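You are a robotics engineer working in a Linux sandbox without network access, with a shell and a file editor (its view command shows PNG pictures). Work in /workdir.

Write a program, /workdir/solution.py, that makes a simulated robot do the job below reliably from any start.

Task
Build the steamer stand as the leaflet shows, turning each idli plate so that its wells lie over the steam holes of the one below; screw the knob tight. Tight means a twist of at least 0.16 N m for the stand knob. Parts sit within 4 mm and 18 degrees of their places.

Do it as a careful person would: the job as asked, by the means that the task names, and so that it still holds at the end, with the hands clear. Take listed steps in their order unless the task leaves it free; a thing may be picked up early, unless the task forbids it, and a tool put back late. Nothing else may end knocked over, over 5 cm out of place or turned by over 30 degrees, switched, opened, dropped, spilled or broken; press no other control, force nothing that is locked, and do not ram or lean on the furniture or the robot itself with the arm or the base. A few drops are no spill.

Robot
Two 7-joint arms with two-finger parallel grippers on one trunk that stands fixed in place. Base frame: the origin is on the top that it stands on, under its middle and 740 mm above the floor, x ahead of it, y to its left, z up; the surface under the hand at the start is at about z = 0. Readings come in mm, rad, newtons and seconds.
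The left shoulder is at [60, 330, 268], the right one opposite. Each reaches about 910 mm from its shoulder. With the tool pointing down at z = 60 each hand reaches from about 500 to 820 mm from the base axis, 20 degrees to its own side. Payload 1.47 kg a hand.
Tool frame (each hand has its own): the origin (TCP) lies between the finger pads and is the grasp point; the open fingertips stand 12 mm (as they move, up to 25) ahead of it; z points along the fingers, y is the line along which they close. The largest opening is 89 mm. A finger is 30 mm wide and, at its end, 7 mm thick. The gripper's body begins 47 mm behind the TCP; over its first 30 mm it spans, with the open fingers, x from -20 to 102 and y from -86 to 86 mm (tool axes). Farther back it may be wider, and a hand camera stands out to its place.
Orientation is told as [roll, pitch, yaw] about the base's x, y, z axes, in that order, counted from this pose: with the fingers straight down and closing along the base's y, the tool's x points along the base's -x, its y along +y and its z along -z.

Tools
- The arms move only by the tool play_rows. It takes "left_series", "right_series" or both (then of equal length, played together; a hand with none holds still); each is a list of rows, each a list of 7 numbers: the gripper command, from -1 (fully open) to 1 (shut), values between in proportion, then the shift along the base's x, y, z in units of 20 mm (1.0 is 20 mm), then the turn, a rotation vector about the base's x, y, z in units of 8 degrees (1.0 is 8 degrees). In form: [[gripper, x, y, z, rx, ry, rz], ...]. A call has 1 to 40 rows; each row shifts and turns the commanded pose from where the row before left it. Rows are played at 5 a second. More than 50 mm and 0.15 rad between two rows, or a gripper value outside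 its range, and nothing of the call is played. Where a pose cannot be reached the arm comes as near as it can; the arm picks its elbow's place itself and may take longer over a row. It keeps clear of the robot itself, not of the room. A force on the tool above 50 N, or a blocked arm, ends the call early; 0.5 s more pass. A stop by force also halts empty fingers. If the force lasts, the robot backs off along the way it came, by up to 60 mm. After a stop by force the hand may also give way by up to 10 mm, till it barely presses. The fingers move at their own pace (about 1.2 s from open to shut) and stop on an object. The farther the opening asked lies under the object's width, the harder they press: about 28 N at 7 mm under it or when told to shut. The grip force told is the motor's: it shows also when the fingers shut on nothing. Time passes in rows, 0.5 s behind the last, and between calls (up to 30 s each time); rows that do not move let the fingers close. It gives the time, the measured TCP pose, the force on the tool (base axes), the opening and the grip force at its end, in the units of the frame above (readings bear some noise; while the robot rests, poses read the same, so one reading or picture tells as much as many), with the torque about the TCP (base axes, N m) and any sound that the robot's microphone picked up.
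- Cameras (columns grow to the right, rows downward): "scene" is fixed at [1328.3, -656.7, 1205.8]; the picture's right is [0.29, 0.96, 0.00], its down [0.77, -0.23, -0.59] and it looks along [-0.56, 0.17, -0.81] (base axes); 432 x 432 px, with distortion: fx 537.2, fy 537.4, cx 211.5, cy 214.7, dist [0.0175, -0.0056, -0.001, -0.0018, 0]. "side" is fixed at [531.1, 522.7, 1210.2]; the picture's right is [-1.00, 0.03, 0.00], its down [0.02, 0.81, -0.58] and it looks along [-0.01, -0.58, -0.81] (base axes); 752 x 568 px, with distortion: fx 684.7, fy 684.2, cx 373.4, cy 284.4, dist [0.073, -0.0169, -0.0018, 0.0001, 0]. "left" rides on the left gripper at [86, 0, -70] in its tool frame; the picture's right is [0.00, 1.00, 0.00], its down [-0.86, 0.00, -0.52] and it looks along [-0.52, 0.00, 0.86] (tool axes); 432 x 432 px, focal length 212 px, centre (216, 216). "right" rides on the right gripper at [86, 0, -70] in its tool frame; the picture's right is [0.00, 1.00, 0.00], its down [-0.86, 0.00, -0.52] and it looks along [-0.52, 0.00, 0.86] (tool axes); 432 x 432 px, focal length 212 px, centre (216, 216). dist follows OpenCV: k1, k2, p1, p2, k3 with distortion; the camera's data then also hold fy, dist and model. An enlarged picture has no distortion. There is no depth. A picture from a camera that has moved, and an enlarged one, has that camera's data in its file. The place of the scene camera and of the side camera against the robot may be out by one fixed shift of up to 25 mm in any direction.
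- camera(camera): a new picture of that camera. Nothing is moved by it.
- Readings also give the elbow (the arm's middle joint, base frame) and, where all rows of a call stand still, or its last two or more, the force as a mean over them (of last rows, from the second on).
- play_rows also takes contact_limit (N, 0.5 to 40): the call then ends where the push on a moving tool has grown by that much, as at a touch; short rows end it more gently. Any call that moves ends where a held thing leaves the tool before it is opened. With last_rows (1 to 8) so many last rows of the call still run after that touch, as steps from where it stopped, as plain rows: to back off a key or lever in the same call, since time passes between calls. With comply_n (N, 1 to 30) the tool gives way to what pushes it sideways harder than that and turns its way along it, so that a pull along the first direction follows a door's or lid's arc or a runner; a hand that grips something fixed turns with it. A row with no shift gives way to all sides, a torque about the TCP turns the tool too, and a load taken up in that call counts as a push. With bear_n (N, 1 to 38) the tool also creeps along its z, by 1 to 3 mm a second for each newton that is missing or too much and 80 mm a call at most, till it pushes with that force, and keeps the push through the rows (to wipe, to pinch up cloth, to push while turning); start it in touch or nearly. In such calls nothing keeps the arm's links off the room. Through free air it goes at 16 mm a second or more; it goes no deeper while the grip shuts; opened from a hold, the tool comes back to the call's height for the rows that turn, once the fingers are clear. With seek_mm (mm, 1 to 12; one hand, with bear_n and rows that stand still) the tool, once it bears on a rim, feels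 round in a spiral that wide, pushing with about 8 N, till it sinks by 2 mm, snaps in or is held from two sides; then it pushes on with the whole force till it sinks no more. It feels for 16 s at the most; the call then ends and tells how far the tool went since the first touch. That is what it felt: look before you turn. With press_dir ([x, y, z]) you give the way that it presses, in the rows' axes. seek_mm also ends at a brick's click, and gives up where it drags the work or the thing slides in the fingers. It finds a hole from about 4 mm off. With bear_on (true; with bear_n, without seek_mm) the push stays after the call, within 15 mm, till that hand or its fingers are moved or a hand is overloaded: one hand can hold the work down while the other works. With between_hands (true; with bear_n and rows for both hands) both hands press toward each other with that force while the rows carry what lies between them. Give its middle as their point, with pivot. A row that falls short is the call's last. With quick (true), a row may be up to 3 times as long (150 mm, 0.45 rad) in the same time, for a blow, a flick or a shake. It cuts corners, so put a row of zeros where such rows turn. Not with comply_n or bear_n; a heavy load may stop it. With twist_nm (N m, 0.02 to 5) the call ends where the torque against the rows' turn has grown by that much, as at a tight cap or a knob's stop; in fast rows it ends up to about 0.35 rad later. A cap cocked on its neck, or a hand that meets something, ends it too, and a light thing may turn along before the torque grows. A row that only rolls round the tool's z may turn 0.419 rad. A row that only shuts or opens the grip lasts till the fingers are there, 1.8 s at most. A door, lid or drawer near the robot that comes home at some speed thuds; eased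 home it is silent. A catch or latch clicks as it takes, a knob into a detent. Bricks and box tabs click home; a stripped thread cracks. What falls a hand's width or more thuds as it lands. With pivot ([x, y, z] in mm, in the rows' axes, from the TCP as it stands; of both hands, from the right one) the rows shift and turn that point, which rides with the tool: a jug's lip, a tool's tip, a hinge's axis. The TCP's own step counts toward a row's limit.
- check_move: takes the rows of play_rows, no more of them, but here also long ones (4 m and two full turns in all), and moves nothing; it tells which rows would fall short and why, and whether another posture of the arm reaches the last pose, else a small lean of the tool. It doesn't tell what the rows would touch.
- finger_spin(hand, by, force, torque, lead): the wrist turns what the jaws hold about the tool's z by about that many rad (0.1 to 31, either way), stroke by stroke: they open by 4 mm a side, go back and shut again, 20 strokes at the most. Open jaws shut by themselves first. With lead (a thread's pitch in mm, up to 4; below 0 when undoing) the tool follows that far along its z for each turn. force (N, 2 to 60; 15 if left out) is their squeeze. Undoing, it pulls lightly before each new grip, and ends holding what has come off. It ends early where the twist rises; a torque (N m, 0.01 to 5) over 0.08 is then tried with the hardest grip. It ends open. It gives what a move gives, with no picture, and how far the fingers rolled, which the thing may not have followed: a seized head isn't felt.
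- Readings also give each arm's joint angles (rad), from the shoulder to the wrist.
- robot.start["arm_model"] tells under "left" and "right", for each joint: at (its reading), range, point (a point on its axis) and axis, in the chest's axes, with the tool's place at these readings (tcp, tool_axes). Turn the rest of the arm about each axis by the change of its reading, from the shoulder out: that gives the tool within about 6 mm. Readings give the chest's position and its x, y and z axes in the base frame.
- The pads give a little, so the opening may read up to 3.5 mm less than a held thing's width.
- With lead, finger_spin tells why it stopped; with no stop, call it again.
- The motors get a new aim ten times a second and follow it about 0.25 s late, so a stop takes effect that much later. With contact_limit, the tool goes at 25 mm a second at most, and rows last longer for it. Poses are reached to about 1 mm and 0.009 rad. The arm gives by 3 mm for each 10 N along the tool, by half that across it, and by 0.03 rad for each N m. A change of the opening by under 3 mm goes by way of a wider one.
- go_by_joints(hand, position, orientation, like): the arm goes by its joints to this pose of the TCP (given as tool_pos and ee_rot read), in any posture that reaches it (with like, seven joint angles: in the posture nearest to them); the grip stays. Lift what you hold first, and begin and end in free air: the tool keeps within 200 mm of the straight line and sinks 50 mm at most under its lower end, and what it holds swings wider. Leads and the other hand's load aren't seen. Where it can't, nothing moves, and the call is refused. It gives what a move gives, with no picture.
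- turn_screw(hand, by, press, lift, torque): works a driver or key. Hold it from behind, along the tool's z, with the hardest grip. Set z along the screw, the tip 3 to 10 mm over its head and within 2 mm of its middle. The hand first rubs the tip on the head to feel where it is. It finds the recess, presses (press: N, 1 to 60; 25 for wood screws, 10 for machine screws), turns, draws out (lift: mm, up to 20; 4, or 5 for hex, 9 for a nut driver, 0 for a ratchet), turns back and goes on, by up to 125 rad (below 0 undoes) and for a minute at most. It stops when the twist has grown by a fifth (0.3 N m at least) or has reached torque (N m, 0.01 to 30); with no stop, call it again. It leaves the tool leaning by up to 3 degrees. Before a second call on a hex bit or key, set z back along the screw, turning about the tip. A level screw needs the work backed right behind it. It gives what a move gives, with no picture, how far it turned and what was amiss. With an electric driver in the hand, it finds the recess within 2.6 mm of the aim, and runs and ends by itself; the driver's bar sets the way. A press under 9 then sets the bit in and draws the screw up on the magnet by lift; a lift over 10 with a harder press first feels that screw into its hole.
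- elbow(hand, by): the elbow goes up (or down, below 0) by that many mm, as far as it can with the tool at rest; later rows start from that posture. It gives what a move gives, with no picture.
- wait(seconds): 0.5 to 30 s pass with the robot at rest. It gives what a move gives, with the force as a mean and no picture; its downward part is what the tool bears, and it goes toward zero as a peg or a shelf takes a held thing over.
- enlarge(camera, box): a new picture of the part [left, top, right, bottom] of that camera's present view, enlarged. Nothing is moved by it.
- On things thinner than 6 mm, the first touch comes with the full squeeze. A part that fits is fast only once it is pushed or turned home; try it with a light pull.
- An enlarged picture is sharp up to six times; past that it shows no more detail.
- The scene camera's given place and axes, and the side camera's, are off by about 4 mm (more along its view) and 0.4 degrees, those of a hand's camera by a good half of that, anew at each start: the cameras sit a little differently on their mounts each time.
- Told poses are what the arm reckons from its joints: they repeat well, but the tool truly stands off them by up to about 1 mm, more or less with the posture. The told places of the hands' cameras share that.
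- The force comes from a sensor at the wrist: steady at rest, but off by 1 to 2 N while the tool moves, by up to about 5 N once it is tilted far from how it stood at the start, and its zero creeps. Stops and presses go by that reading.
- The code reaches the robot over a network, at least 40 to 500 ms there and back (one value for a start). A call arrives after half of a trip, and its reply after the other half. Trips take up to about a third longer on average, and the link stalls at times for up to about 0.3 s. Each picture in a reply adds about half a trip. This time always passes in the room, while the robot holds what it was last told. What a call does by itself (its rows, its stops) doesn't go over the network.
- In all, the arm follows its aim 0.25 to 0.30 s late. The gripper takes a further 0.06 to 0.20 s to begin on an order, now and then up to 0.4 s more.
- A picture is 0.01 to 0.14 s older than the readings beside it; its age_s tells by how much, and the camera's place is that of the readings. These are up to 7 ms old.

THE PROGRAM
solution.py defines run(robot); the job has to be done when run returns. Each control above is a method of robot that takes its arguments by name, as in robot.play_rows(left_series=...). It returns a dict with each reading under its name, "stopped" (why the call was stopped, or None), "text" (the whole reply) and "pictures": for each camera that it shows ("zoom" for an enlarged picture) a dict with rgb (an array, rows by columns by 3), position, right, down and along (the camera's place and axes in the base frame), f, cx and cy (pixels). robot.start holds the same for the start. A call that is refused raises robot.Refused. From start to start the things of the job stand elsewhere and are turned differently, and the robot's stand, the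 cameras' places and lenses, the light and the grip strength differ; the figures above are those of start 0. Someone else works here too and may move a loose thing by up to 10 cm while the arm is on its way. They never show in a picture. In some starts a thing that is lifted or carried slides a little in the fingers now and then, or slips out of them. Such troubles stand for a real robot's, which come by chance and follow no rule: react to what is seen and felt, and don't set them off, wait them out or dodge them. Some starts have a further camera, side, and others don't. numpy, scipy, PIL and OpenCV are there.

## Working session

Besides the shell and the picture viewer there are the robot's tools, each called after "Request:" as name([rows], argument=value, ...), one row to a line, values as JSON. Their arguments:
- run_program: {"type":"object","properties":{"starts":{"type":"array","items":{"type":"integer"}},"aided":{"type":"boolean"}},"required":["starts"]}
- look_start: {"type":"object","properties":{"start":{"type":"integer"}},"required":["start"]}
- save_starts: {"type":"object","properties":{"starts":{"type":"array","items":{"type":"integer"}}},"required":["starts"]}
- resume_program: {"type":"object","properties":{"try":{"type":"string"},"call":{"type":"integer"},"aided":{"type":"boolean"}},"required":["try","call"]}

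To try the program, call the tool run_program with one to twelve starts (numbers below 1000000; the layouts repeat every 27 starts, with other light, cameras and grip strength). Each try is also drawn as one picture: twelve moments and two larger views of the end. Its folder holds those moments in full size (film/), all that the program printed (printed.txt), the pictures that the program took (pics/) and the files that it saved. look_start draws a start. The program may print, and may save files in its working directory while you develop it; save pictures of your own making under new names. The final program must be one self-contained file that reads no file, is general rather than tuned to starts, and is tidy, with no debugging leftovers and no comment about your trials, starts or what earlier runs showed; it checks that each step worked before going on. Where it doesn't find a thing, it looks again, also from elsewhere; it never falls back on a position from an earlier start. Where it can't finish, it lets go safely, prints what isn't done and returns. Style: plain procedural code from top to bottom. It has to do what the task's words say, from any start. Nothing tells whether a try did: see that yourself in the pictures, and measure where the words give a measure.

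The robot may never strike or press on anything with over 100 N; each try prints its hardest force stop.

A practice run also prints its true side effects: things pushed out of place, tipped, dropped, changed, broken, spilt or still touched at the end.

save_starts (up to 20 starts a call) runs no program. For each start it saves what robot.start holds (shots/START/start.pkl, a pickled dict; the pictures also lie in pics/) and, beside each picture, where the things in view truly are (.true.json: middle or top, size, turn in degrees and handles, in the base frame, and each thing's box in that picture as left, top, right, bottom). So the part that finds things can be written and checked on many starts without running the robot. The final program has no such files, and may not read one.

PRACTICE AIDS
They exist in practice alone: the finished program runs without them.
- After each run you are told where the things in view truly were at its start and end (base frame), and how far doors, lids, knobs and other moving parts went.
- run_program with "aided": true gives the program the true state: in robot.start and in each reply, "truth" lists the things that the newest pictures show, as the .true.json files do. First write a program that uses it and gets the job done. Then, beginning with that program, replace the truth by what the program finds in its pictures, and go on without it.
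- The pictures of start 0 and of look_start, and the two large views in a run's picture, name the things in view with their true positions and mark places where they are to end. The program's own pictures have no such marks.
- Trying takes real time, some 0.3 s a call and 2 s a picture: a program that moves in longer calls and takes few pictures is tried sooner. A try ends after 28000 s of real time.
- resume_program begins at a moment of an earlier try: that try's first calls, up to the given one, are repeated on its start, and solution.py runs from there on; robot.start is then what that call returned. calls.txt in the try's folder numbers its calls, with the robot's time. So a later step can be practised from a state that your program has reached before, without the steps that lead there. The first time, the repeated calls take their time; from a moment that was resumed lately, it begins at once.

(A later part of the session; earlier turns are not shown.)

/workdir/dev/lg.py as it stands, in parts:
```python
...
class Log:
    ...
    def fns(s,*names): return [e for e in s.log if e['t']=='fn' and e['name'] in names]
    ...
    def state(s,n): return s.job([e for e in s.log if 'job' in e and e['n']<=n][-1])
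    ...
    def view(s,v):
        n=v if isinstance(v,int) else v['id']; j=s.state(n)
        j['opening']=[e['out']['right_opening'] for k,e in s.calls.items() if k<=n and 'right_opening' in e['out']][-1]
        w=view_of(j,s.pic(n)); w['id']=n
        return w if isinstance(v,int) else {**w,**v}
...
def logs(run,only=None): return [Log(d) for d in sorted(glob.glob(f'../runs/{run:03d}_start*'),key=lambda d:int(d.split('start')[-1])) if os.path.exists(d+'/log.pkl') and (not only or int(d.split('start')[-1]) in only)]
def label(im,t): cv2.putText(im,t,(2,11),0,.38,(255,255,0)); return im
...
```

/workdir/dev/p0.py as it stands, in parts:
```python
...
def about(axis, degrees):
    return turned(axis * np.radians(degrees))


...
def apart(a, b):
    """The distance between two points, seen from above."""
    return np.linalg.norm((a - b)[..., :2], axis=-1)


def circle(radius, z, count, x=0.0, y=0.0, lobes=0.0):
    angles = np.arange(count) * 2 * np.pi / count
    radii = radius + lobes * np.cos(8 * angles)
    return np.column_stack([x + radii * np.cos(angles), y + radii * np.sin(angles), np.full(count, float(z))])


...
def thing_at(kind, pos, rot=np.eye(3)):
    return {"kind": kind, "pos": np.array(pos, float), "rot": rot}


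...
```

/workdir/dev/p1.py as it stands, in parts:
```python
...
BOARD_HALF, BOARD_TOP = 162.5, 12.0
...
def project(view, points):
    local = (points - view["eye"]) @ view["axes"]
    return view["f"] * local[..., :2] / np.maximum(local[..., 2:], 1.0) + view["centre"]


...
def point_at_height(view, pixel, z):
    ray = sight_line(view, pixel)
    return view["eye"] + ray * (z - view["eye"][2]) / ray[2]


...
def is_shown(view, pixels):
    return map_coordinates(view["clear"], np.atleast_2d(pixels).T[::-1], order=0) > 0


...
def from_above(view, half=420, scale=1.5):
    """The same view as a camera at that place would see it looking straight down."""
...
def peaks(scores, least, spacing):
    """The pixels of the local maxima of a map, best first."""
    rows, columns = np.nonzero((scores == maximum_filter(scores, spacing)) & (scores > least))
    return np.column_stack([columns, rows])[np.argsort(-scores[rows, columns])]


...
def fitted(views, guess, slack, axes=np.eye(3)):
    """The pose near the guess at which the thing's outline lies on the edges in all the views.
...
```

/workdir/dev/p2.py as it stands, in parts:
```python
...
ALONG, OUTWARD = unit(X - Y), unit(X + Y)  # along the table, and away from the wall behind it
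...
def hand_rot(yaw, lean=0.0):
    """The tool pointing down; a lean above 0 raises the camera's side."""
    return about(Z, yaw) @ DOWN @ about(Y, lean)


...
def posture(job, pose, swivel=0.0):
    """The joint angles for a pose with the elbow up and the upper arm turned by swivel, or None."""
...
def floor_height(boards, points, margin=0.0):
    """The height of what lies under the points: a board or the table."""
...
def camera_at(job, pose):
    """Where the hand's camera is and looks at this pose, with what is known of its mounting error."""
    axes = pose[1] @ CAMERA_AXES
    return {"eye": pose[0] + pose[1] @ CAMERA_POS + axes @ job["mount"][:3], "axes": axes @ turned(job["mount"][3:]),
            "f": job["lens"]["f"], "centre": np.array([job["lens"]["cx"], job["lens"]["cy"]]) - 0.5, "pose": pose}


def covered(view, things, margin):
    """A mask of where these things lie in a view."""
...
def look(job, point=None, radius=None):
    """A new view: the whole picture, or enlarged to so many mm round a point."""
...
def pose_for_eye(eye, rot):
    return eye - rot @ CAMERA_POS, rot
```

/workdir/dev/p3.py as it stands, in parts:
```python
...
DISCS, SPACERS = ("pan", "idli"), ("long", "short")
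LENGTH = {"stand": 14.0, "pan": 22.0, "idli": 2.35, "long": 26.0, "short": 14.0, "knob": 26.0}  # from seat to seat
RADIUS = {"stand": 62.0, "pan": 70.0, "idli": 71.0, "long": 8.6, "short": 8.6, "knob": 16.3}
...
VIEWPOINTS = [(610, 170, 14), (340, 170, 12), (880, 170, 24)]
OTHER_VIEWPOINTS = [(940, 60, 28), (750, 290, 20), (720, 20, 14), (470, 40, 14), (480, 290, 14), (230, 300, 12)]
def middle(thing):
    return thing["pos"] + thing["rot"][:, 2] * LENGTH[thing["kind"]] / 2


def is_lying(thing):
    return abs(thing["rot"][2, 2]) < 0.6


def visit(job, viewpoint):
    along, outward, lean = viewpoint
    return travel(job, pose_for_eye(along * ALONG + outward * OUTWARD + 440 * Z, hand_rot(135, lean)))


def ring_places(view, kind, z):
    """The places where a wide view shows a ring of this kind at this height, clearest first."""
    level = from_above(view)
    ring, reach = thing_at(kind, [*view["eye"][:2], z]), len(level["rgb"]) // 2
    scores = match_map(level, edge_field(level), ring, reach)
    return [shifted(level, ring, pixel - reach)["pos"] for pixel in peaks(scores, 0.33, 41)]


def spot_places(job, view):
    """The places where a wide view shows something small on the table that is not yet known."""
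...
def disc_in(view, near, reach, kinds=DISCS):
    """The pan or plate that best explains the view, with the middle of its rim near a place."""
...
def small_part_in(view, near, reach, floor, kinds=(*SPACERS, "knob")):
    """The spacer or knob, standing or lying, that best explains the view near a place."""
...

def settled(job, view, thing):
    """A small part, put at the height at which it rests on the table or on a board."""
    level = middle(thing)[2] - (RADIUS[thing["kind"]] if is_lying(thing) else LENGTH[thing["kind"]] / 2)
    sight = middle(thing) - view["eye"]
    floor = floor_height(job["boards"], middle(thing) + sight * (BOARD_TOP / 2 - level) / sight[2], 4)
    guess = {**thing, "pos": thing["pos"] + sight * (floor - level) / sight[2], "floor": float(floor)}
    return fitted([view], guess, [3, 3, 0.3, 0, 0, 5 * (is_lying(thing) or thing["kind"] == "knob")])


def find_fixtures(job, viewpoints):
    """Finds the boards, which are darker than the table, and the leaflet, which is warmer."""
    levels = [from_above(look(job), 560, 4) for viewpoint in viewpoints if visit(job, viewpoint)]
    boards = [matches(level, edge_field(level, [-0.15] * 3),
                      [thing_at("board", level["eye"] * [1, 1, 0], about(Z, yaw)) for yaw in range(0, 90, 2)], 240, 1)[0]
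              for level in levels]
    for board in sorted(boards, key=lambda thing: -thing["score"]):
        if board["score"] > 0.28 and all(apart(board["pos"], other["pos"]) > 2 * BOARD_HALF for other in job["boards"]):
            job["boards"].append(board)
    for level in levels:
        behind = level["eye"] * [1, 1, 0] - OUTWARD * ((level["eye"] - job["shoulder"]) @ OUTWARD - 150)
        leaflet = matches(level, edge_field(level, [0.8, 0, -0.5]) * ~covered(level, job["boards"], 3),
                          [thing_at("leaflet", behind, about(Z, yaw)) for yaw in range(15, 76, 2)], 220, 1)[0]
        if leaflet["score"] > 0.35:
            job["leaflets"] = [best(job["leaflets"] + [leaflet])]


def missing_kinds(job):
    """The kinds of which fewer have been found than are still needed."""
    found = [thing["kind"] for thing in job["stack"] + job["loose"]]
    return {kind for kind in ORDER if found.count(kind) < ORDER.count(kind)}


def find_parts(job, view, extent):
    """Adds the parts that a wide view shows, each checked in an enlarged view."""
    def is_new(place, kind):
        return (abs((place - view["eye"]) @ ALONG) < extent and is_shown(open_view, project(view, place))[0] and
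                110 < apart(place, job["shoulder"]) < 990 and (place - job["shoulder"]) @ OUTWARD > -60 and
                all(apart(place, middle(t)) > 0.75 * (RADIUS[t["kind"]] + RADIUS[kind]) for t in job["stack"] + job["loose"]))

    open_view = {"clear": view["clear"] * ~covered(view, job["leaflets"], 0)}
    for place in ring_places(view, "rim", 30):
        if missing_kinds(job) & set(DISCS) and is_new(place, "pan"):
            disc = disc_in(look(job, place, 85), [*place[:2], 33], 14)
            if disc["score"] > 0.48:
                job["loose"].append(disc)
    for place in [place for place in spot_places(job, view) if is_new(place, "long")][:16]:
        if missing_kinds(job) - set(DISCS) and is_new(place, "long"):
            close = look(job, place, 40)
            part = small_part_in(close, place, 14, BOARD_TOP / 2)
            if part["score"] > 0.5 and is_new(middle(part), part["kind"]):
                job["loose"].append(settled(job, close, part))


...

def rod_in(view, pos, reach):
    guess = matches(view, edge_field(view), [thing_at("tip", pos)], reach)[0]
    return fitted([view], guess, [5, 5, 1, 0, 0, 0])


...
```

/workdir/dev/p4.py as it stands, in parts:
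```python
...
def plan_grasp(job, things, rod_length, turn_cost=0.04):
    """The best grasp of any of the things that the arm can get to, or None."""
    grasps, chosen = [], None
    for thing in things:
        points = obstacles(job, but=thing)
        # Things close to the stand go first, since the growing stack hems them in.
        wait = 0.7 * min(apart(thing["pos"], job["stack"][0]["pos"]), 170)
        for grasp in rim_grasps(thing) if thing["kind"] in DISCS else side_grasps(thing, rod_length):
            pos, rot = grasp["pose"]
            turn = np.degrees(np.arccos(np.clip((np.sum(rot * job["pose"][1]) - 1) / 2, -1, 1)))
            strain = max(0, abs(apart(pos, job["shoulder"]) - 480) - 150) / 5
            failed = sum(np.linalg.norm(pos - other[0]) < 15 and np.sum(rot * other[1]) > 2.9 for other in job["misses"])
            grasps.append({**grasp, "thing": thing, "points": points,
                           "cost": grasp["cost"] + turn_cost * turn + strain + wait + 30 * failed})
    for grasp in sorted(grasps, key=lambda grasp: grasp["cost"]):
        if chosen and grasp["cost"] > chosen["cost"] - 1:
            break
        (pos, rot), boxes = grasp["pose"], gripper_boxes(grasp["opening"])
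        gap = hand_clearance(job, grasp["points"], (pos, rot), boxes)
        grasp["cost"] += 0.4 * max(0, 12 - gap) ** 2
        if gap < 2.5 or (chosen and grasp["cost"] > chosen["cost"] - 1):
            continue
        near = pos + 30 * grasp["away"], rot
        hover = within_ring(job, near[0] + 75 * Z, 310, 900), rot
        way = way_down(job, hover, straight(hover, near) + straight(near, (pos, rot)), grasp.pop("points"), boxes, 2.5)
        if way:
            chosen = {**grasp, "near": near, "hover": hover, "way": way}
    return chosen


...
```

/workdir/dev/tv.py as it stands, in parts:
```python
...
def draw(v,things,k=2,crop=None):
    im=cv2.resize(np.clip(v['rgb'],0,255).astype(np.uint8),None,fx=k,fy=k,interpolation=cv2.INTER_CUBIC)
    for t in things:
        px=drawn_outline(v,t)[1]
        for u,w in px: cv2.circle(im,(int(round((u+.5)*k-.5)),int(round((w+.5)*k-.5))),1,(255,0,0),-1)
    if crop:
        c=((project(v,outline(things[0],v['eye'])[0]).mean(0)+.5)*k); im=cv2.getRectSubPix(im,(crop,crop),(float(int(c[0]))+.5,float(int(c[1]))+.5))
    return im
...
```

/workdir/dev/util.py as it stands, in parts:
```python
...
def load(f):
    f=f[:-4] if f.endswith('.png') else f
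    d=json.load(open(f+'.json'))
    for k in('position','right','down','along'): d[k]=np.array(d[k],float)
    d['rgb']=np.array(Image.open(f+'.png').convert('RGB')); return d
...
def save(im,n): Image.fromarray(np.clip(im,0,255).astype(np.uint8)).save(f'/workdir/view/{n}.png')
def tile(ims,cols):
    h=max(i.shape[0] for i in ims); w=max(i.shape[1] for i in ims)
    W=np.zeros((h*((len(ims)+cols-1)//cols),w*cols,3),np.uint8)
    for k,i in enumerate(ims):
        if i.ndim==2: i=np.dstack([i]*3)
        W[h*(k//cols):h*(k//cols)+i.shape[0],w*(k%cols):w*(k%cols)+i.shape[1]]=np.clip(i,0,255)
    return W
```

View /workdir/view/a.png

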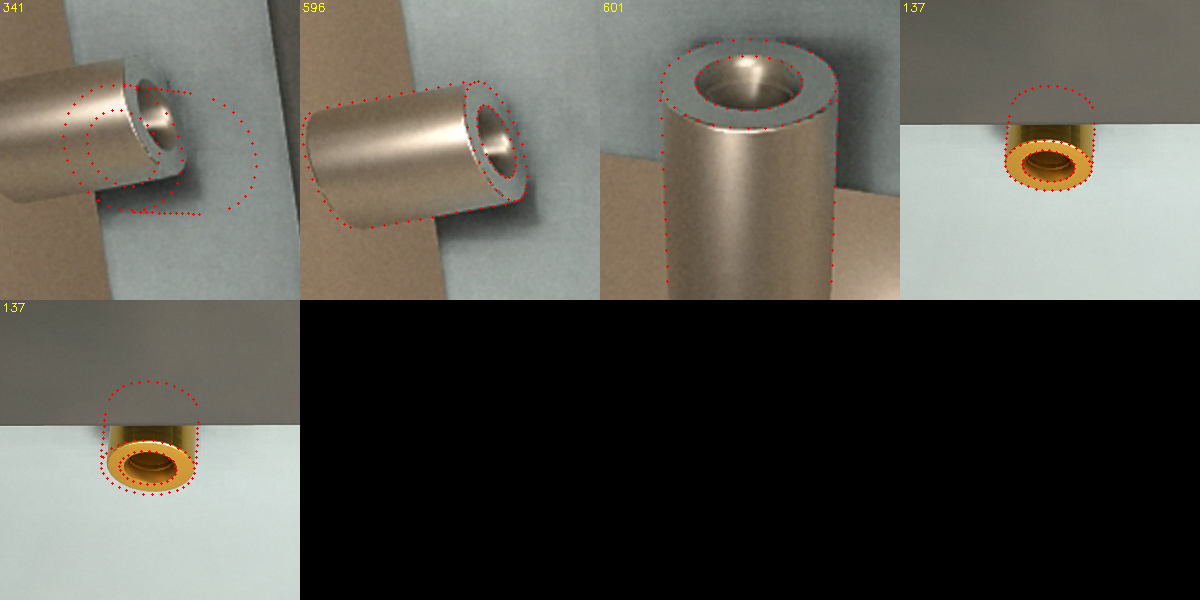

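```bash
cd /workdir/dev && for a in "137 131 134" "142 86 89" "149 211 214" "152 70 73"; do python tr.py 20 $a | grep -v '^  ' | awk '{printf "%s:%s ", $1, $NF}'; echo; done; cat > t26.py <<'E'
from lg import *
D=[]
for run in (19,20):
  for L in logs(run):
    sv=L.fns('survey')[0]; j=L.job(L.fns('make_room')[0]); small=[t for t in j['loose'] if t['kind'] not in DISCS]
    if L.name=='145': small.append(thing_at('long',[517.2,3.4,8.6],about(Z,54)@about(Y,90)))
    j['loose']=[t for t in j['loose'] if t['kind'] in DISCS]
    for e in L.fns('find_parts'):
        if e['n']<=sv['end']:
            v=L.view(e['args'][1]); v['rgb']=np.uint8(v['rgb']); D.append((L.name,e['n'],j,v,small,e['args'][2]))
pickle.dump(D,open('wide.pkl','wb')); print(len(D))
E
python t26.py; cat > t27.py <<'E'
from lg import *
D=pickle.load(open('wide.pkl','rb'))
def maps(job,view):
    level=from_above(view); shade=np.log(cv2.GaussianBlur(level["rgb"],(0,0),1)+15)
    contrast=np.min([np.linalg.norm(shade-np.roll(shade,(round(u),round(v)),(0,1)),axis=2) for u,v,_ in circle(16,0,16)],0)
    unknown=~covered(level,job["leaflets"]+job["stack"]+job["loose"],2)&(level["clear"]>0)
    ground=cv2.medianBlur(np.uint8(level["rgb"]),41)
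    table=maximum_filter(ground[...,1:].mean(2)>ground[...,0],25)|covered(level,job["boards"],8)
    slope=(cv2.Sobel(shade,-1,1,0)+1j*cv2.Sobel(shade,-1,0,1))/8; f=np.sum(slope**2,2)*unknown; f=f/np.sqrt(abs(f)+1e-9)
    G=lambda a,s=5:cv2.GaussianBlur(np.float32(a),(0,0),s)
    det=G(abs(f))-np.hypot(G(f.real),G(f.imag))
    c2=np.min([np.maximum(*[np.linalg.norm(shade-np.roll(shade,(round(u*s),round(v*s)),(0,1)),axis=2) for s in(1,-1)]) for u,v,_ in circle(16,0,24)[:12]],0)
    c=G(contrast*unknown,2.5)
    return level,table,{'ring':(c,.09),'ring.05':(c,.05),'ring4':(G(contrast*unknown,4),.04),'det':(det,.012),'sum':(c+5*det,.12),'pair':(G(c2*unknown,3.5),.08)}
R={}
for name,n,job,v,small,ext in D:
    v=dict(v,rgb=np.float32(v['rgb'])); level,table,M=maps(job,v); ov={'clear':v['clear']*~covered(v,job['leaflets'],0)}
    ok=lambda p:abs((p-v['eye'])@ALONG)<ext and is_shown(ov,project(v,p))[0] and 110<apart(p,job['shoulder'])<990 and (p-job['shoulder'])@OUTWARD>-60
    for k,(m,th) in M.items():
        P=[point_at_height(level,px,22) for px in peaks(m,th,13) if table[px[1],px[0]]]; P=[p for p in P if ok(p)]
        T=[point_at_height(v,project(v,middle(t)),22) for t in small]
        false=np.array([min(apart(p,t) for t in T)>22 for p in P])
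        for t in T:
            if ok(t):
                hit=[i for i,p in enumerate(P) if apart(p,t)<13]
                R.setdefault(k,[]).append((int(false[:hit[0]].sum()) if hit else 99,name,n,false.sum()))
for k,r in R.items():
    a=np.array([x[0] for x in r]); print(k,len(a),'miss',(a==99).sum(),'>8',(a>8).sum(),'>3',(a>3).sum(),'false/view %.0f'%np.mean([x[3] for x in r]),[x[:3] for x in r if x[0]>8][:6])
E
python t27.py
```

```text
131:30.9 132:17.6 133:tool; 134:0.0 
86:0.0 87:30.8 88:30.8 89:30.8 
211:0.0 212:21.9 213:21.9 214:21.9 
70:20.1 71:5.0 72:5.0 73:0.0 
51
ring 188 miss 10 >8 10 >3 10 false/view 8 [(99, '109', 42), (99, '112', 24), (99, '129', 55), (99, '136', 24), (99, '136', 41), (99, '136', 52)]
ring.05 188 miss 10 >8 10 >3 10 false/view 23 [(99, '109', 42), (99, '112', 24), (99, '129', 55), (99, '136', 24), (99, '136', 41), (99, '136', 52)]
ring4 188 miss 11 >8 11 >3 11 false/view 16 [(99, '109', 24), (99, '112', 24), (99, '114', 58), (99, '114', 58), (99, '115', 43), (99, '129', 55)]
det 188 miss 17 >8 17 >3 17 false/view 15 [(99, '112', 24), (99, '112', 24), (99, '112', 44), (99, '112', 53), (99, '114', 58), (99, '114', 58)]
sum 188 miss 15 >8 15 >3 16 false/view 11 [(99, '112', 24), (99, '112', 44), (99, '112', 53), (99, '114', 58), (99, '114', 58), (99, '129', 55)]
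pair 188 miss 9 >8 10 >3 73 false/view 23 [(99, '112', 24), (99, '112', 24), (99, '112', 44), (12, '112', 53), (99, '129', 55), (99, '143', 22)]
```

```bash
cd /workdir/dev && cat >> t27.py <<'E'
for a,b in(('ring','det'),('ring','pair')):
    print(a,b,[x[1:3] for x,y in zip(R[a],R[b]) if min(x[0],y[0])>8])
print({k:[x[0] for x in r if x[1]=='145'] for k,r in R.items() if k in('ring','det')})
# coverage of the table by the viewpoints
job=D[0][2]; v0=D[0][3]
def cover(VP):
    al=np.arange(100,1130,50); ou=np.arange(-100,420,50); C=np.zeros((len(ou),len(al)),int)
    for a,o,l in VP:
        v={**camera_at(job,pose_for_eye(a*ALONG+o*OUTWARD+440*Z,hand_rot(135,l))),'clear':v0['clear']}
        for i,y in enumerate(ou):
            for k,x in enumerate(al):
                p=x*ALONG+y*OUTWARD+15*Z
                C[i,k]+=abs(x-a)<280 and all(is_shown(v,project(v,p+circle(20,0,6))))
    print('    ',al//10); [print(f'{y:4d}',' '.join(f'{c:3d}' for c in r)) for y,r in zip(ou,C)]
cover(VIEWPOINTS+OTHER_VIEWPOINTS)
print(job['shoulder']@ALONG,job['shoulder']@OUTWARD)
for vp in[(380,330,14),(350,340,0),(600,340,5),(860,300,15),(900,280,20),(200,200,0),(250,120,0)]: print(vp,posture(job,pose_for_eye(vp[0]*ALONG+vp[1]*OUTWARD+440*Z,hand_rot(135,vp[2]))) is not None)
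E
python t27.py | tail -n +7
```

```text
ring det [('112', 24), ('145', 24), ('145', 43), ('145', 43)]
ring pair [('112', 24), ('129', 55), ('145', 24), ('145', 43), ('145', 43)]
{'ring': [0, 0, 0, 0, 99, 99, 0, 0, 0, 0, 99, 99, 1, 1, 0, 0, 0, 0, 0, 0, 0, 0, 0], 'det': [0, 0, 0, 0, 0, 99, 0, 0, 0, 0, 99, 99, 1, 1, 0, 0, 0, 0, 0, 0, 0, 0, 0]}
     [ 10  15  20  25  30  35  40  45  50  55  60  65  70  75  80  85  90  95 100 105 110]
-100   1   2   2   3   3   3   4   5   5   4   4   4   4   4   3   3   3   2   2   2   2
 -50   1   2   3   4   4   3   3   5   5   5   5   4   4   4   5   4   4   3   3   2   2
   0   2   2   3   4   4   5   5   5   5   4   5   5   4   4   5   4   4   3   3   2   2
  50   2   2   3   3   4   5   5   5   5   4   4   6   5   5   5   4   4   3   3   2   2
 100   2   2   3   3   4   5   5   5   5   4   4   6   5   5   5   4   4   3   3   2   2
 150   2   2   3   4   4   5   5   5   6   5   5   6   5   5   5   4   4   3   3   2   2
 200   2   2   2   4   4   5   5   4   5   5   5   6   5   4   5   4   4   3   3   2   2
 250   2   2   2   3   4   5   5   4   5   5   5   6   4   4   4   3   4   3   3   2   2
 300   2   2   2   4   4   5   5   4   6   5   5   6   4   4   4   4   4   3   3   2   2
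 350   1   2   2   4   4   4   4   5   6   5   5   5   3   3   5   4   4   3   3   2   2
 400   1   2   3   4   4   4   4   5   6   5   4   4   3   4   4   3   3   3   3   2   2
275.6684070727003 -190.58083387896065
(380, 330, 14) True
(350, 340, 0) True
(600, 340, 5) True
(860, 300, 15) False
(900, 280, 20) False
(200, 200, 0) True
(250, 120, 0) True
```

```bash
cd /workdir/dev && cat > t28.py <<'E'
from lg import *
ims=[]
for run in (19,20):
  for L in logs(run):
    for e in L.fns('small_part_in'):
        o=e['out']
        if len(e['args'])==4 and 0.44<o['score']<0.56 or (L.name=='145' and 360<e['n']<371 and o['score']>.5):
            if L.name=='145' and e['n']>371: continue
            ims.append((o['score'],label(draw(L.view(e['args'][0]),[o],1,200),f"{L.name}:{e['n']} {o['kind']} {o['score']:.2f}")))
            if L.name=='145' and o['score']>.5: print(e['n'],o['pos'])
ims.sort(key=lambda x:-x[0]); print(len(ims)); save(tile([i for s,i in ims[:18]],6),'a')
E
python t28.py
```

```text
80 [ 412.53 -254.31   14.75]
369 [ 341.68 -310.47   15.16]
15
```

View /workdir/view/a.png

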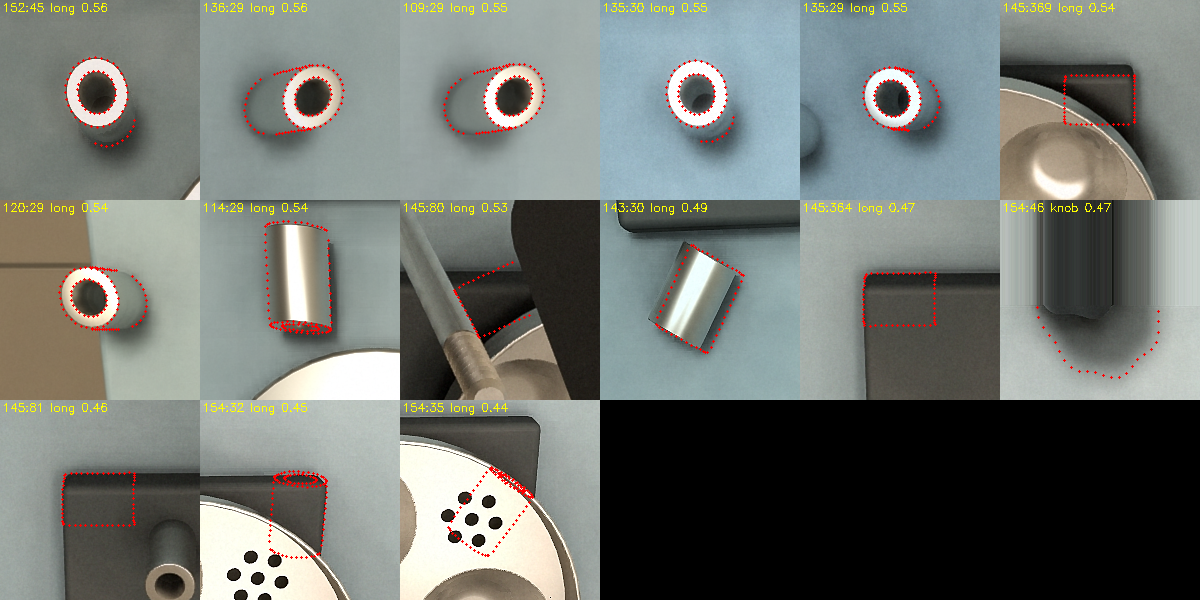

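```bash
cd /workdir/dev && python - <<'E'
s=open('p3.py').read()
old=s[s.index('def settled(job, view, thing):'):s.index('def find_fixtures(')]
new='''def settled(job, view, thing):
    """A small part, put at the height at which it rests on the table or on a board, whichever fits better."""
    level = middle(thing)[2] - (RADIUS[thing["kind"]] if is_lying(thing) else LENGTH[thing["kind"]] / 2)
    sight, slack = middle(thing) - view["eye"], [3, 3, 0.3, 0, 0, 5 * (is_lying(thing) or thing["kind"] == "knob")]
    found = [fitted([view], {**thing, "pos": thing["pos"] + sight * (floor - level) / sight[2], "floor": floor}, slack)
             for floor in (0.0, BOARD_TOP)]
    return max(found, key=lambda t: t["score"] + 0.25 * (floor_height(job["boards"], middle(t), 4) == t["floor"]))


'''
s=s.replace(old,new)
old=s[s.index('def find_parts(job, view, extent):'):s.index('def rod_in(')]
new='''def is_vacant(job, place, kind):
    return all(apart(place, middle(t)) > 0.75 * (RADIUS[t["kind"]] + RADIUS[kind]) for t in job["stack"] + job["loose"])


def find_parts(job, view, extent):
    """Adds the parts that a wide view shows, each checked in an enlarged view, and gives the doubtful ones."""
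    def is_new(place, kind):
        return (abs((place - view["eye"]) @ ALONG) < extent and is_shown(open_view, project(view, place))[0] and
                110 < apart(place, job["shoulder"]) < 990 and (place - job["shoulder"]) @ OUTWARD > -60 and
                is_vacant(job, place, kind))

    open_view, doubtful = {"clear": view["clear"] * ~covered(view, job["leaflets"], 0)}, []
    for place in ring_places(view, "rim", 30):
        if missing_kinds(job) & set(DISCS) and is_new(place, "pan"):
            disc = disc_in(look(job, place, 85), [*place[:2], 33], 14)
            if disc["score"] > 0.48:
                job["loose"].append(disc)
    for place in [place for place in spot_places(job, view) if is_new(place, "long")][:16]:
        if missing_kinds(job) - set(DISCS) and is_new(place, "long"):
            close = look(job, place, 40)
            part = small_part_in(close, place, 14, BOARD_TOP / 2)
            if part["score"] > 0.47 and is_new(middle(part), part["kind"]):
                sure = part["score"] > (0.6 if is_lying(part) else 0.52)  # any corner looks a little like a lying part
                (job["loose"] if sure else doubtful).append(settled(job, close, part))
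    return doubtful


def survey(job):
    """Finds the loose parts anew, from further viewpoints too if some are missing."""
    job["loose"], views, doubtful = [], [], []
    for viewpoint in VIEWPOINTS + OTHER_VIEWPOINTS:
        if (viewpoint in VIEWPOINTS or missing_kinds(job)) and visit(job, viewpoint):
            views.append(look(job))
            for name in ("boards", "leaflets"):
                job[name] = [fitted(views, thing, [8, 8, 0, 0, 0, 3]) for thing in job[name]]
            doubtful += find_parts(job, views[-1], 180 if viewpoint == VIEWPOINTS[0] else 280)
    missing = missing_kinds(job)
    for part in sorted(doubtful, key=lambda thing: -thing["score"]):
        if part["kind"] in missing and is_vacant(job, middle(part), part["kind"]):
            job["loose"].append(part)


'''
s=s.replace(old,new); open('p3.py','w').write(s)
s=open('p4.py').read()
s=s.replace('''        wait = 0.7 * min(apart(thing["pos"], job["stack"][0]["pos"]), 170)
''','''        wait = 0.7 * min(apart(thing["pos"], job["stack"][0]["pos"]), 170)
        misses = [rot for pos, rot in job["misses"] if apart(pos, middle(thing)) < RADIUS[thing["kind"]] + 25]
''').replace('''            failed = sum(np.linalg.norm(pos - other[0]) < 15 and np.sum(rot * other[1]) > 2.9 for other in job["misses"])
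''','''            failed = sum(25 + 30 * (np.sum(rot * other) > 2.9) for other in misses)
''').replace("strain + wait + 30 * failed","strain + wait + failed")
open('p4.py','w').write(s)
E
cat > t29.py <<'E'
from lg import *
# settled(): floor choice in survey vs. the later close look
bad=n=0
for run in (19,20):
  for L in logs(run):
    close=[]
    for e in L.fns('small_part_in'):
        if len(e['args'])==5 and e['out']['score']>.42: close.append((e['n'],settled(L.state(e['n']),L.view(e['args'][0]),e['out'])))
    for k,c in close:
        if c['score']<.5: print('low close',L.name,k,c['kind'],round(c['score'],2))
    for e in L.fns('small_part_in'):
        if len(e['args'])==4 and e['out']['score']>.52:
            t=settled(L.state(e['n']),L.view(e['args'][0]),e['out']); c=[c for k,c in close if k>e['n'] and apart(middle(c),middle(t))<16]
            if c:
                n+=1
                if c[0]['floor']!=t['floor']: bad+=1; print(L.name,e['n'],t['kind'],middle(t),middle(c[0]))
print(bad,n)
E
python t29.py; python tr.py 20 152 9 37 f | cut -c1-70 | head -12;  python tr.py 20 152 73 100 f | grep rod_in | head -2
```

```text
low close 142 418 knob 0.48
0 161
  10 rod_in tip (526.5,-371.8,0.1) tilt 0 s0.71 
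  10 calibrate False 
  12 rod_in tip (551.2,-377.4,0.0) tilt 0 s0.19 
  14 rod_in tip (542.7,-364.2,-0.0) tilt 0 s0.45 
  16 rod_in tip (528.9,-358.0,0.0) tilt 0 s0.22 
  18 rod_in tip (549.3,-387.2,0.0) tilt 0 s0.33 
  20 rod_in tip (541.7,-356.6,0.0) tilt 0 s0.18 
  22 rod_in tip (517.8,-362.2,0.0) tilt 0 s0.31 
  22 find_stand True 
  25 rod_in tip (550.6,-352.4,0.1) tilt 0 s0.73 
  25 calibrate True 
  27 rod_in tip (549.9,-350.9,0.1) tilt 0 s0.61 
  77 rod_in tip (551.1,-351.2,0.1) tilt 0 s0.82 
```

```bash
cd /workdir/dev && python tr.py 20 142 368 373 | grep -v '^  ' | cut -c1-140; python tr.py 20 154 251 256 | grep -v '^  '| cut -c1-140;  python tr.py 20 154 340 347 | cut -c1-140
```

```text
368 enlarge
369 557s play 5 (514.1,-385.8,262.2) F(-0.3,0.9,-0.5) o 4.4 
370 559s play 5 contact=4 (513.9,-385.7,247.5) F(-0.1,0.8,-0.2) o 4.4 
371 562s play 10 contact=6 (514.7,-386.2,238.2) F(-0.8,1.1,-0.3) o 4.0 
372 enlarge
373 564s play 4 (514.7,-385.9,273.1) F(0.3,1.1,-0.7) o 4.0 
251 enlarge
252 339s play 3 (483.8,-349.5,265.4) F(0.1,0.3,-0.1) o 16.7 
253 341s play 5 contact=4 (483.6,-350.5,250.3) F(0.2,0.3,-0.1) o 16.7 
254 343s play 10 contact=6 (483.2,-351.1,244.5) F(-1.1,-0.4,-0.8) o 16.7 stopped in row 9 (right hand): the force on the tool changed
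255 enlarge
256 345s play 4 (484.1,-351.0,280.4) F(0.1,0.0,-0.1) o 16.7 
340 enlarge
  340 thread True 
341 456s play 5 (497.4,-266.8,261.3) F(0.0,-0.1,-1.1) o 4.1 
342 458s play 5 contact=4 (496.6,-267.0,245.8) F(0.6,-0.3,-0.9) o 4.1 
343 461s play 10 contact=6 (496.2,-266.8,236.1) F(0.4,0.2,-0.7) o 4.1 
  343 measure_held True 
344 enlarge
  344 slide_down None 
345 463s play 5 contact=8 (497.2,-266.8,219.0) F(0.2,-0.1,0.1) o 0.0 stopped in row 5 (right hand): the held thing left the tool;
  345 measure_held False 
  345 let_go None 
346 464s play 1 (497.3,-266.6,219.0) F(0.2,-0.1,-0.1) o 11.9 
  346 rise True 
347 466s play 5 (496.8,-266.6,270.8) F(0.4,-0.2,-0.1) o 11.9 
  347 inspect None 
```

```bash
cd /workdir && ls dev && cat dev/mk.sh && wc -l dev/p*.py && cat dev/p0.py dev/p1.py
```

```text
b1.py
base.py
cal8.pkl
dbg.py
dry.txt
e1.py
e2.py
e3.py
e4.py
e5.py
e6.py
e7.py
good_020.py
kin0.py
lg.py
list.py
mk.sh
p0.py
p1.py
p2.py
p3.py
p4.py
p4_old.py
pics.py
res.py
rs.py
sheet.py
st.py
t1.py
t10.py
t11.py
t12.py
t13.py
t14.py
t15.py
t16.py
t17.py
t2.py
t20.py
t21.py
t22.py
t23.py
t24.py
t25.py
t26.py
t27.py
t28.py
t29.py
t3.py
t4.py
t5.py
t6.py
t7.py
t8.py
t9.py
t9b.py
t9c.py
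tr.py
truth.py
tv.py
util.py
v8.py
wide.pkl
cd /workdir/dev; if [ "$1" = final ]; then cat p0.py p1.py p2.py p3.py p4.py > ../solution.py; else cat p0.py p1.py p2.py p3.py p4.py $1 dbg.py > ../solution.py; fi; python -m py_compile ../solution.py; wc -l ../solution.py
   83 dev/p0.py
  231 dev/p1.py
  367 dev/p2.py
  229 dev/p3.py
  600 dev/p4.py
  467 dev/p4_old.py
    5 dev/pics.py
 1982 total
"""Builds the steamer stand with the right arm, guided by its hand camera.

Lengths are in mm. A pose is a pair of a position and a rotation matrix in the base frame.
A thing is a dict with its kind and its pose ("pos", "rot"). The origin of a part is the lower
mouth of its hole, and its z runs up along that hole.
"""
from functools import lru_cache

import cv2
import numpy as np
from scipy.ndimage import map_coordinates, maximum_filter
from scipy.optimize import least_squares
from scipy.spatial.transform import Rotation

X, Y, Z = np.eye(3)


# ---------------------------------------------------------------- geometry

def unit(vectors):
    return vectors / np.maximum(np.linalg.norm(vectors, axis=-1, keepdims=True), 1e-9)


def turned(rotvec):
    return Rotation.from_rotvec(rotvec).as_matrix()


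def about(axis, degrees):
    return turned(axis * np.radians(degrees))


def rotvec_of(rot):
    return Rotation.from_matrix(rot).as_rotvec()


def swing(source, target):
    """The shortest turn from one direction to another, as a rotation vector."""
    normal = np.cross(source, target)
    return unit(normal) * np.arctan2(np.linalg.norm(normal), source @ target)


def heading(vector):
    return np.degrees(np.arctan2(vector[1], vector[0]))


def wrapped(degrees, period=360):
    return (degrees + period / 2) % period - period / 2


def apart(a, b):
    """The distance between two points, seen from above."""
    return np.linalg.norm((a - b)[..., :2], axis=-1)


def circle(radius, z, count, x=0.0, y=0.0, lobes=0.0):
    angles = np.arange(count) * 2 * np.pi / count
    radii = radius + lobes * np.cos(8 * angles)
    return np.column_stack([x + radii * np.cos(angles), y + radii * np.sin(angles), np.full(count, float(z))])


def polyline(corners, step):
    corners = np.array(corners, float)
    return np.vstack([np.linspace(a, b, int(np.linalg.norm(b - a) / step), endpoint=False)
                      for a, b in zip(corners, corners[1:])])


def thing_at(kind, pos, rot=np.eye(3)):
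    return {"kind": kind, "pos": np.array(pos, float), "rot": rot}


def to_tool(pose, thing):
    return {**thing, "pos": (thing["pos"] - pose[0]) @ pose[1], "rot": pose[1].T @ thing["rot"]}


def from_tool(pose, thing):
    return {**thing, "pos": pose[1] @ thing["pos"] + pose[0], "rot": pose[1] @ thing["rot"]}


def pose_that_puts(held, pos, rot):
    """The pose of the tool at which a thing, given in the tool's frame, stands so."""
    tool = rot @ held["rot"].T
    return pos - tool @ held["pos"], tool


# ---------------------------------------------------------------- what the things look like

def edge(points, face=1, wall=None, bead=0.0):
    """Rows of point, tangent, wall normal, face side and bead radius for a closed edge.

    The edge shows where its face (1 up, -1 down) or its wall faces the camera. wall is the rise
    of that wall's normal in degrees, 0 being outward. A bead's outline lies beside its middle line.
    """
    tangents = unit(np.roll(points, -1, 0) - np.roll(points, 1, 0))
    normals = np.zeros_like(points)
    if wall is not None:
        normals = np.cross(tangents, Z) * np.cos(np.radians(wall)) + Z * np.sin(np.radians(wall))
    return np.column_stack([points, tangents, normals, np.tile([face, bead], (len(points), 1))])


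def rim_edges(radius, z, count):
    return [edge(circle(radius, z, count), bead=side) for side in (0.7, -0.7)]


def spacer_edges(length):
    return [edge(circle(8.8, length, 32), 1, 0), edge(circle(5.35, length, 24), 1),
            edge(circle(8.8, 0, 32), -1, 0), edge(circle(5.35, 0, 24), -1)]


def idli_edges():
    steam_holes = [hole for angle in (60, 180, 300)
                   for hole in np.vstack([49 * X, circle(8.6, 0, 6, x=49)]) @ about(Z, angle).T]
    return [edge(circle(4.5, 1.3, 24)), *rim_edges(70.2, 9.5, 30),
            *(edge(circle(WELL_RADIUS, 1.3, 30, x, y)) for x, y, _ in WELLS),
            *(edge(circle(2.35, 1.3, 5, x, y)) for x, y, _ in steam_holes)]


WELLS, WELL_RADIUS = circle(38.55, 0, 3), 25.8
BOARD_HALF, BOARD_TOP = 162.5, 12.0
BOARD_RIM = polyline([(x * BOARD_HALF, y * BOARD_HALF, BOARD_TOP)
                      for x, y in ((1, 1), (-1, 1), (-1, -1), (1, -1), (1, 1))], 5)
ROD_TOP = 214.0
EDGES = {kind: np.vstack(edges) for kind, edges in {
    "board": [edge(BOARD_RIM[::2], 0, 168), edge(BOARD_RIM[::2] * [1, 1, 0], 0, 0)],
    "leaflet": [edge(polyline([(-30, -210, 60), (0, -210, 2), (0, 210, 2), (-30, 210, 60)], 6))[1:-1]],
    "rim": [edge(circle(69.1, 0, 60))],
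    "foot": [edge(circle(60.8, 3.5, 60))],
    "stand": [edge(circle(60.8, 3.5, 60)), edge(circle(13.1, 13, 16))],
    "tip": [edge(circle(3, ROD_TOP, 32), 1, 0), edge(circle(3.9, ROD_TOP - 1.6, 16), 0, 60)],
    "pan": [*rim_edges(69, 21.2, 60), edge(circle(64.5, 3.1, 60), 0, 165), edge(circle(12.3, 3.1, 20), 0, 12),
            edge(circle(8.4, 22, 24)), edge(circle(4.5, 22, 24))],
    "idli": idli_edges(),
    "long": spacer_edges(26),
    "short": spacer_edges(14),
    "knob": [edge(circle(15.6, 25.5, 48, lobes=0.65), 1, 0), edge(circle(16.6, 11.5, 48, lobes=0.85), -1, -30),
             edge(circle(9.4, 0, 32), -1, -40)],
}.items()}
# Round walls, whose outline depends on the viewpoint: radius, lower end, upper end, points a side.
WALLS = {"stand": [(4, 25, 205, 20)], "tip": [(4, 180, 194, 6), (3.95, 197, 211, 8)], "long": [(9, 2, 24, 12)],
         "short": [(9, 2, 12, 8)], "knob": [(16, 12, 23, 10), (9.5, 1, 7, 6)]}


def outline(thing, eye):
    """The points and tangents of the edges of a thing that show from the eye."""
    eye = (eye - thing["pos"]) @ thing["rot"]
    rows = EDGES[thing["kind"]]
    sight = unit(eye - rows[:, :3])
    facing = (sight[:, 2] * rows[:, 9] > 0.1) | (np.sum(sight * rows[:, 6:9], 1) > 0.1)
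    points = [(rows[:, :3] + unit(np.cross(rows[:, 3:6], sight)) * rows[:, 10:])[facing]]
    tangents = [rows[facing, 3:6]]
    for radius, low, high, count in WALLS.get(thing["kind"], []):
        if (high - low) * np.hypot(*unit(eye)[:2]) > 0.55 * radius:
            for side in (radius, -radius):
                points.append(unit(np.cross(Z, eye)) * side + np.outer(np.linspace(low, high, count), Z))
                tangents.append(np.tile(Z, (count, 1)))
    return np.vstack(points) @ thing["rot"].T + thing["pos"], np.vstack(tangents) @ thing["rot"].T


# ---------------------------------------------------------------- finding things in pictures

def project(view, points):
    local = (points - view["eye"]) @ view["axes"]
    return view["f"] * local[..., :2] / np.maximum(local[..., 2:], 1.0) + view["centre"]


def sight_line(view, pixel):
    return unit(view["axes"] @ np.append((pixel - view["centre"]) / view["f"], 1))


def point_at_height(view, pixel, z):
    ray = sight_line(view, pixel)
    return view["eye"] + ray * (z - view["eye"][2]) / ray[2]


def crossing(views, points):
    """The place nearest to the lines from each view's eye through its point."""
    across = [np.eye(3) - np.outer(*[unit(point - view["eye"])] * 2) for view, point in zip(views, points)]
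    return np.linalg.solve(sum(across), sum(matrix @ point for matrix, point in zip(across, points)))


def is_shown(view, pixels):
    return map_coordinates(view["clear"], np.atleast_2d(pixels).T[::-1], order=0) > 0


def drawn_outline(view, thing):
    """The outline's points that the view shows, with their pixels and the edge normals there."""
    points, tangents = outline(thing, view["eye"])
    pixels = project(view, points)
    along = unit(project(view, points + 0.1 * tangents) - pixels)
    shown = is_shown(view, pixels)
    return points[shown], pixels[shown], (along[:, ::-1] * [1, -1])[shown], len(points)


def from_above(view, half=420, scale=1.5):
    """The same view as a camera at that place would see it looking straight down."""
    size = int(2 * half / scale)
    level = {"eye": view["eye"], "axes": np.diag([1.0, -1.0, -1.0]), "f": view["eye"][2] / scale,
             "centre": np.full(2, size / 2)}
    lens = [np.array([[v["f"], 0, v["centre"][0]], [0, v["f"], v["centre"][1]], [0, 0, 1]]) @ v["axes"].T
            for v in (level, view)]
    warp = lens[0] @ np.linalg.inv(lens[1])
    level["rgb"] = cv2.warpPerspective(view["rgb"], warp, (size, size), borderMode=cv2.BORDER_REPLICATE)
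    level["clear"] = cv2.warpPerspective(view["clear"], warp, (size, size), flags=cv2.INTER_NEAREST)
    return level


def edge_field(view, tint=None):
    """Edge directions as complex numbers, near 1 in size on a clear edge.

    With a tint, they point to where that mix of colours grows. Without, their angle is doubled,
    so that it does not matter which side of an edge is the brighter.
    """
    smooth = cv2.GaussianBlur(view["rgb"], (0, 0), 1.5)
    slope = (cv2.Sobel(smooth, -1, 1, 0) + 1j * cv2.Sobel(smooth, -1, 0, 1)) / 8
    field, faint = (np.mean(slope ** 2, 2), 3.0) if tint is None else (slope @ np.float32(tint), 2.0)
    return field / (np.abs(field) + faint) * view["clear"]


def match_map(view, field, thing, reach, power=2):
    """How well the thing's outline lies on edges, for each shift of up to reach pixels."""
    points, tangents = outline(thing, view["eye"])
    pixels = project(view, points)
    along = unit(project(view, points + 0.1 * tangents) - pixels)
    weights = ((along[:, 1] + 1j * along[:, 0]) ** power).astype(np.complex64)
    size = 2 * reach + 1
    total = np.zeros((size, size), np.float32)
    for (u, v), weight in zip(np.rint(pixels).astype(int) - reach, weights):
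        patch = field[max(v, 0):max(v + size, 0), max(u, 0):max(u + size, 0)]
        top, left = max(-v, 0), max(-u, 0)
        total[top:top + patch.shape[0], left:left + patch.shape[1]] += (patch * weight).real
    return total / len(points)


def shifted(view, thing, shift):
    """The thing moved so that it shifts by so many pixels in the view: level, unless seen from the side."""
    sight = outline(thing, view["eye"])[0].mean(0) - view["eye"]
    ray = sight_line(view, project(view, view["eye"] + sight) + shift)
    normal = Z if abs(unit(sight)[2]) > 0.45 else sight
    return {**thing, "pos": thing["pos"] + ray * (sight @ normal) / (ray @ normal) - sight}


def peaks(scores, least, spacing):
    """The pixels of the local maxima of a map, best first."""
    rows, columns = np.nonzero((scores == maximum_filter(scores, spacing)) & (scores > least))
    return np.column_stack([columns, rows])[np.argsort(-scores[rows, columns])]


def matches(view, field, guesses, reach, power=2):
    """The guesses, each shifted by up to reach mm to where it matches best, the best of them first."""
    found = []
    for guess in guesses:
        depth = (outline(guess, view["eye"])[0].mean(0) - view["eye"]) @ view["axes"][:, 2]
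        pixels = int(reach * view["f"] / max(depth, 60))
        _, score, _, at = cv2.minMaxLoc(match_map(view, field, guess, pixels, power))
        found.append({**shifted(view, guess, np.array(at) - pixels), "score": score})
    return sorted(found, key=lambda thing: -thing["score"])


def best(things):
    return max(things, key=lambda thing: thing["score"])


def edge_offsets(view, pixels, normals, reach):
    """How far along each normal the nearest clear edge lies, and how clear it is (0 to 1)."""
    steps = np.arange(-reach - 1, reach + 1.1, 0.5)
    at = (pixels[:, None] + normals[:, None] * steps[:, None]).astype(np.float32)
    aside = (normals[:, None, ::-1] * [1, -1]).astype(np.float32)
    smooth = cv2.GaussianBlur(view["rgb"], (0, 0), 0.8)
    profile = np.mean([cv2.remap(smooth, at + aside * k, None, cv2.INTER_LINEAR, borderMode=cv2.BORDER_REPLICATE)
                       for k in (-1, 0, 1)], 0)
    slope = np.sqrt(np.mean((profile[:, 2:] - profile[:, :-2]) ** 2, 2))
    before, here, after, steps = slope[:, :-2], slope[:, 1:-1], slope[:, 2:], steps[2:-2]
    merit = np.sqrt(here) * ((here >= before) & (here > after)) * np.exp(-(steps / reach) ** 2)
    peak = np.arange(len(pixels)), merit.argmax(1)
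    bend = np.minimum(before[peak] - 2 * here[peak] + after[peak], -1e-6)
    offsets = steps[peak[1]] + np.clip(0.25 * (before[peak] - after[peak]) / bend, -0.25, 0.25)
    return offsets, (merit[peak] > 0) * here[peak] ** 2 / (here[peak] ** 2 + 6)


def fitted(views, guess, slack, axes=np.eye(3)):
    """The pose near the guess at which the thing's outline lies on the edges in all the views.

    slack tells how far off the guess may be along (mm) and about (degrees) the given axes.
    The result's score is the share of the outline that was found.
    """
    thing = dict(guess)
    slack = np.concatenate([slack[:3], np.radians(slack[3:])]) + 1e-6
    change = np.zeros(6)
    for reach in (8, 6, 4, 3, 2, 2):
        slopes, offsets, clarity, expected = [], [], [], 0
        for view in views:
            points, pixels, normals, count = drawn_outline(view, thing)
            expected += count
            if len(points):
                motions = [*axes.T, *(np.cross(axis, points - thing["pos"]) for axis in axes.T)]
                slopes.append(np.column_stack([np.sum((project(view, points + 1e-3 * motion) - pixels) * normals, 1)
                                               for motion in motions]) * 1e3)
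                found = edge_offsets(view, pixels, normals, reach)
                offsets.append(found[0])
                clarity.append(found[1])
        if not slopes:
            return {**guess, "score": 0.0}
        slopes, offsets, clarity = np.vstack(slopes), np.concatenate(offsets), np.concatenate(clarity)
        step = np.zeros(6)
        for _ in range(5):
            weights = 0.2 * clarity / (1 + ((offsets - slopes @ step) / (0.3 * reach)) ** 2) ** 2
            step = np.linalg.solve((slopes.T * weights) @ slopes + np.diag(slack ** -2),
                                   (slopes.T * weights) @ offsets - change / slack ** 2)
        change += step
        thing["pos"] = thing["pos"] + axes @ step[:3]
        thing["rot"] = turned(axes @ step[3:]) @ thing["rot"]
    on_edge = clarity * np.exp(-((offsets - slopes @ step) / 1.2) ** 2)
    thing["score"] = on_edge.sum() / max(len(on_edge), 0.4 * expected)
    return thing
```

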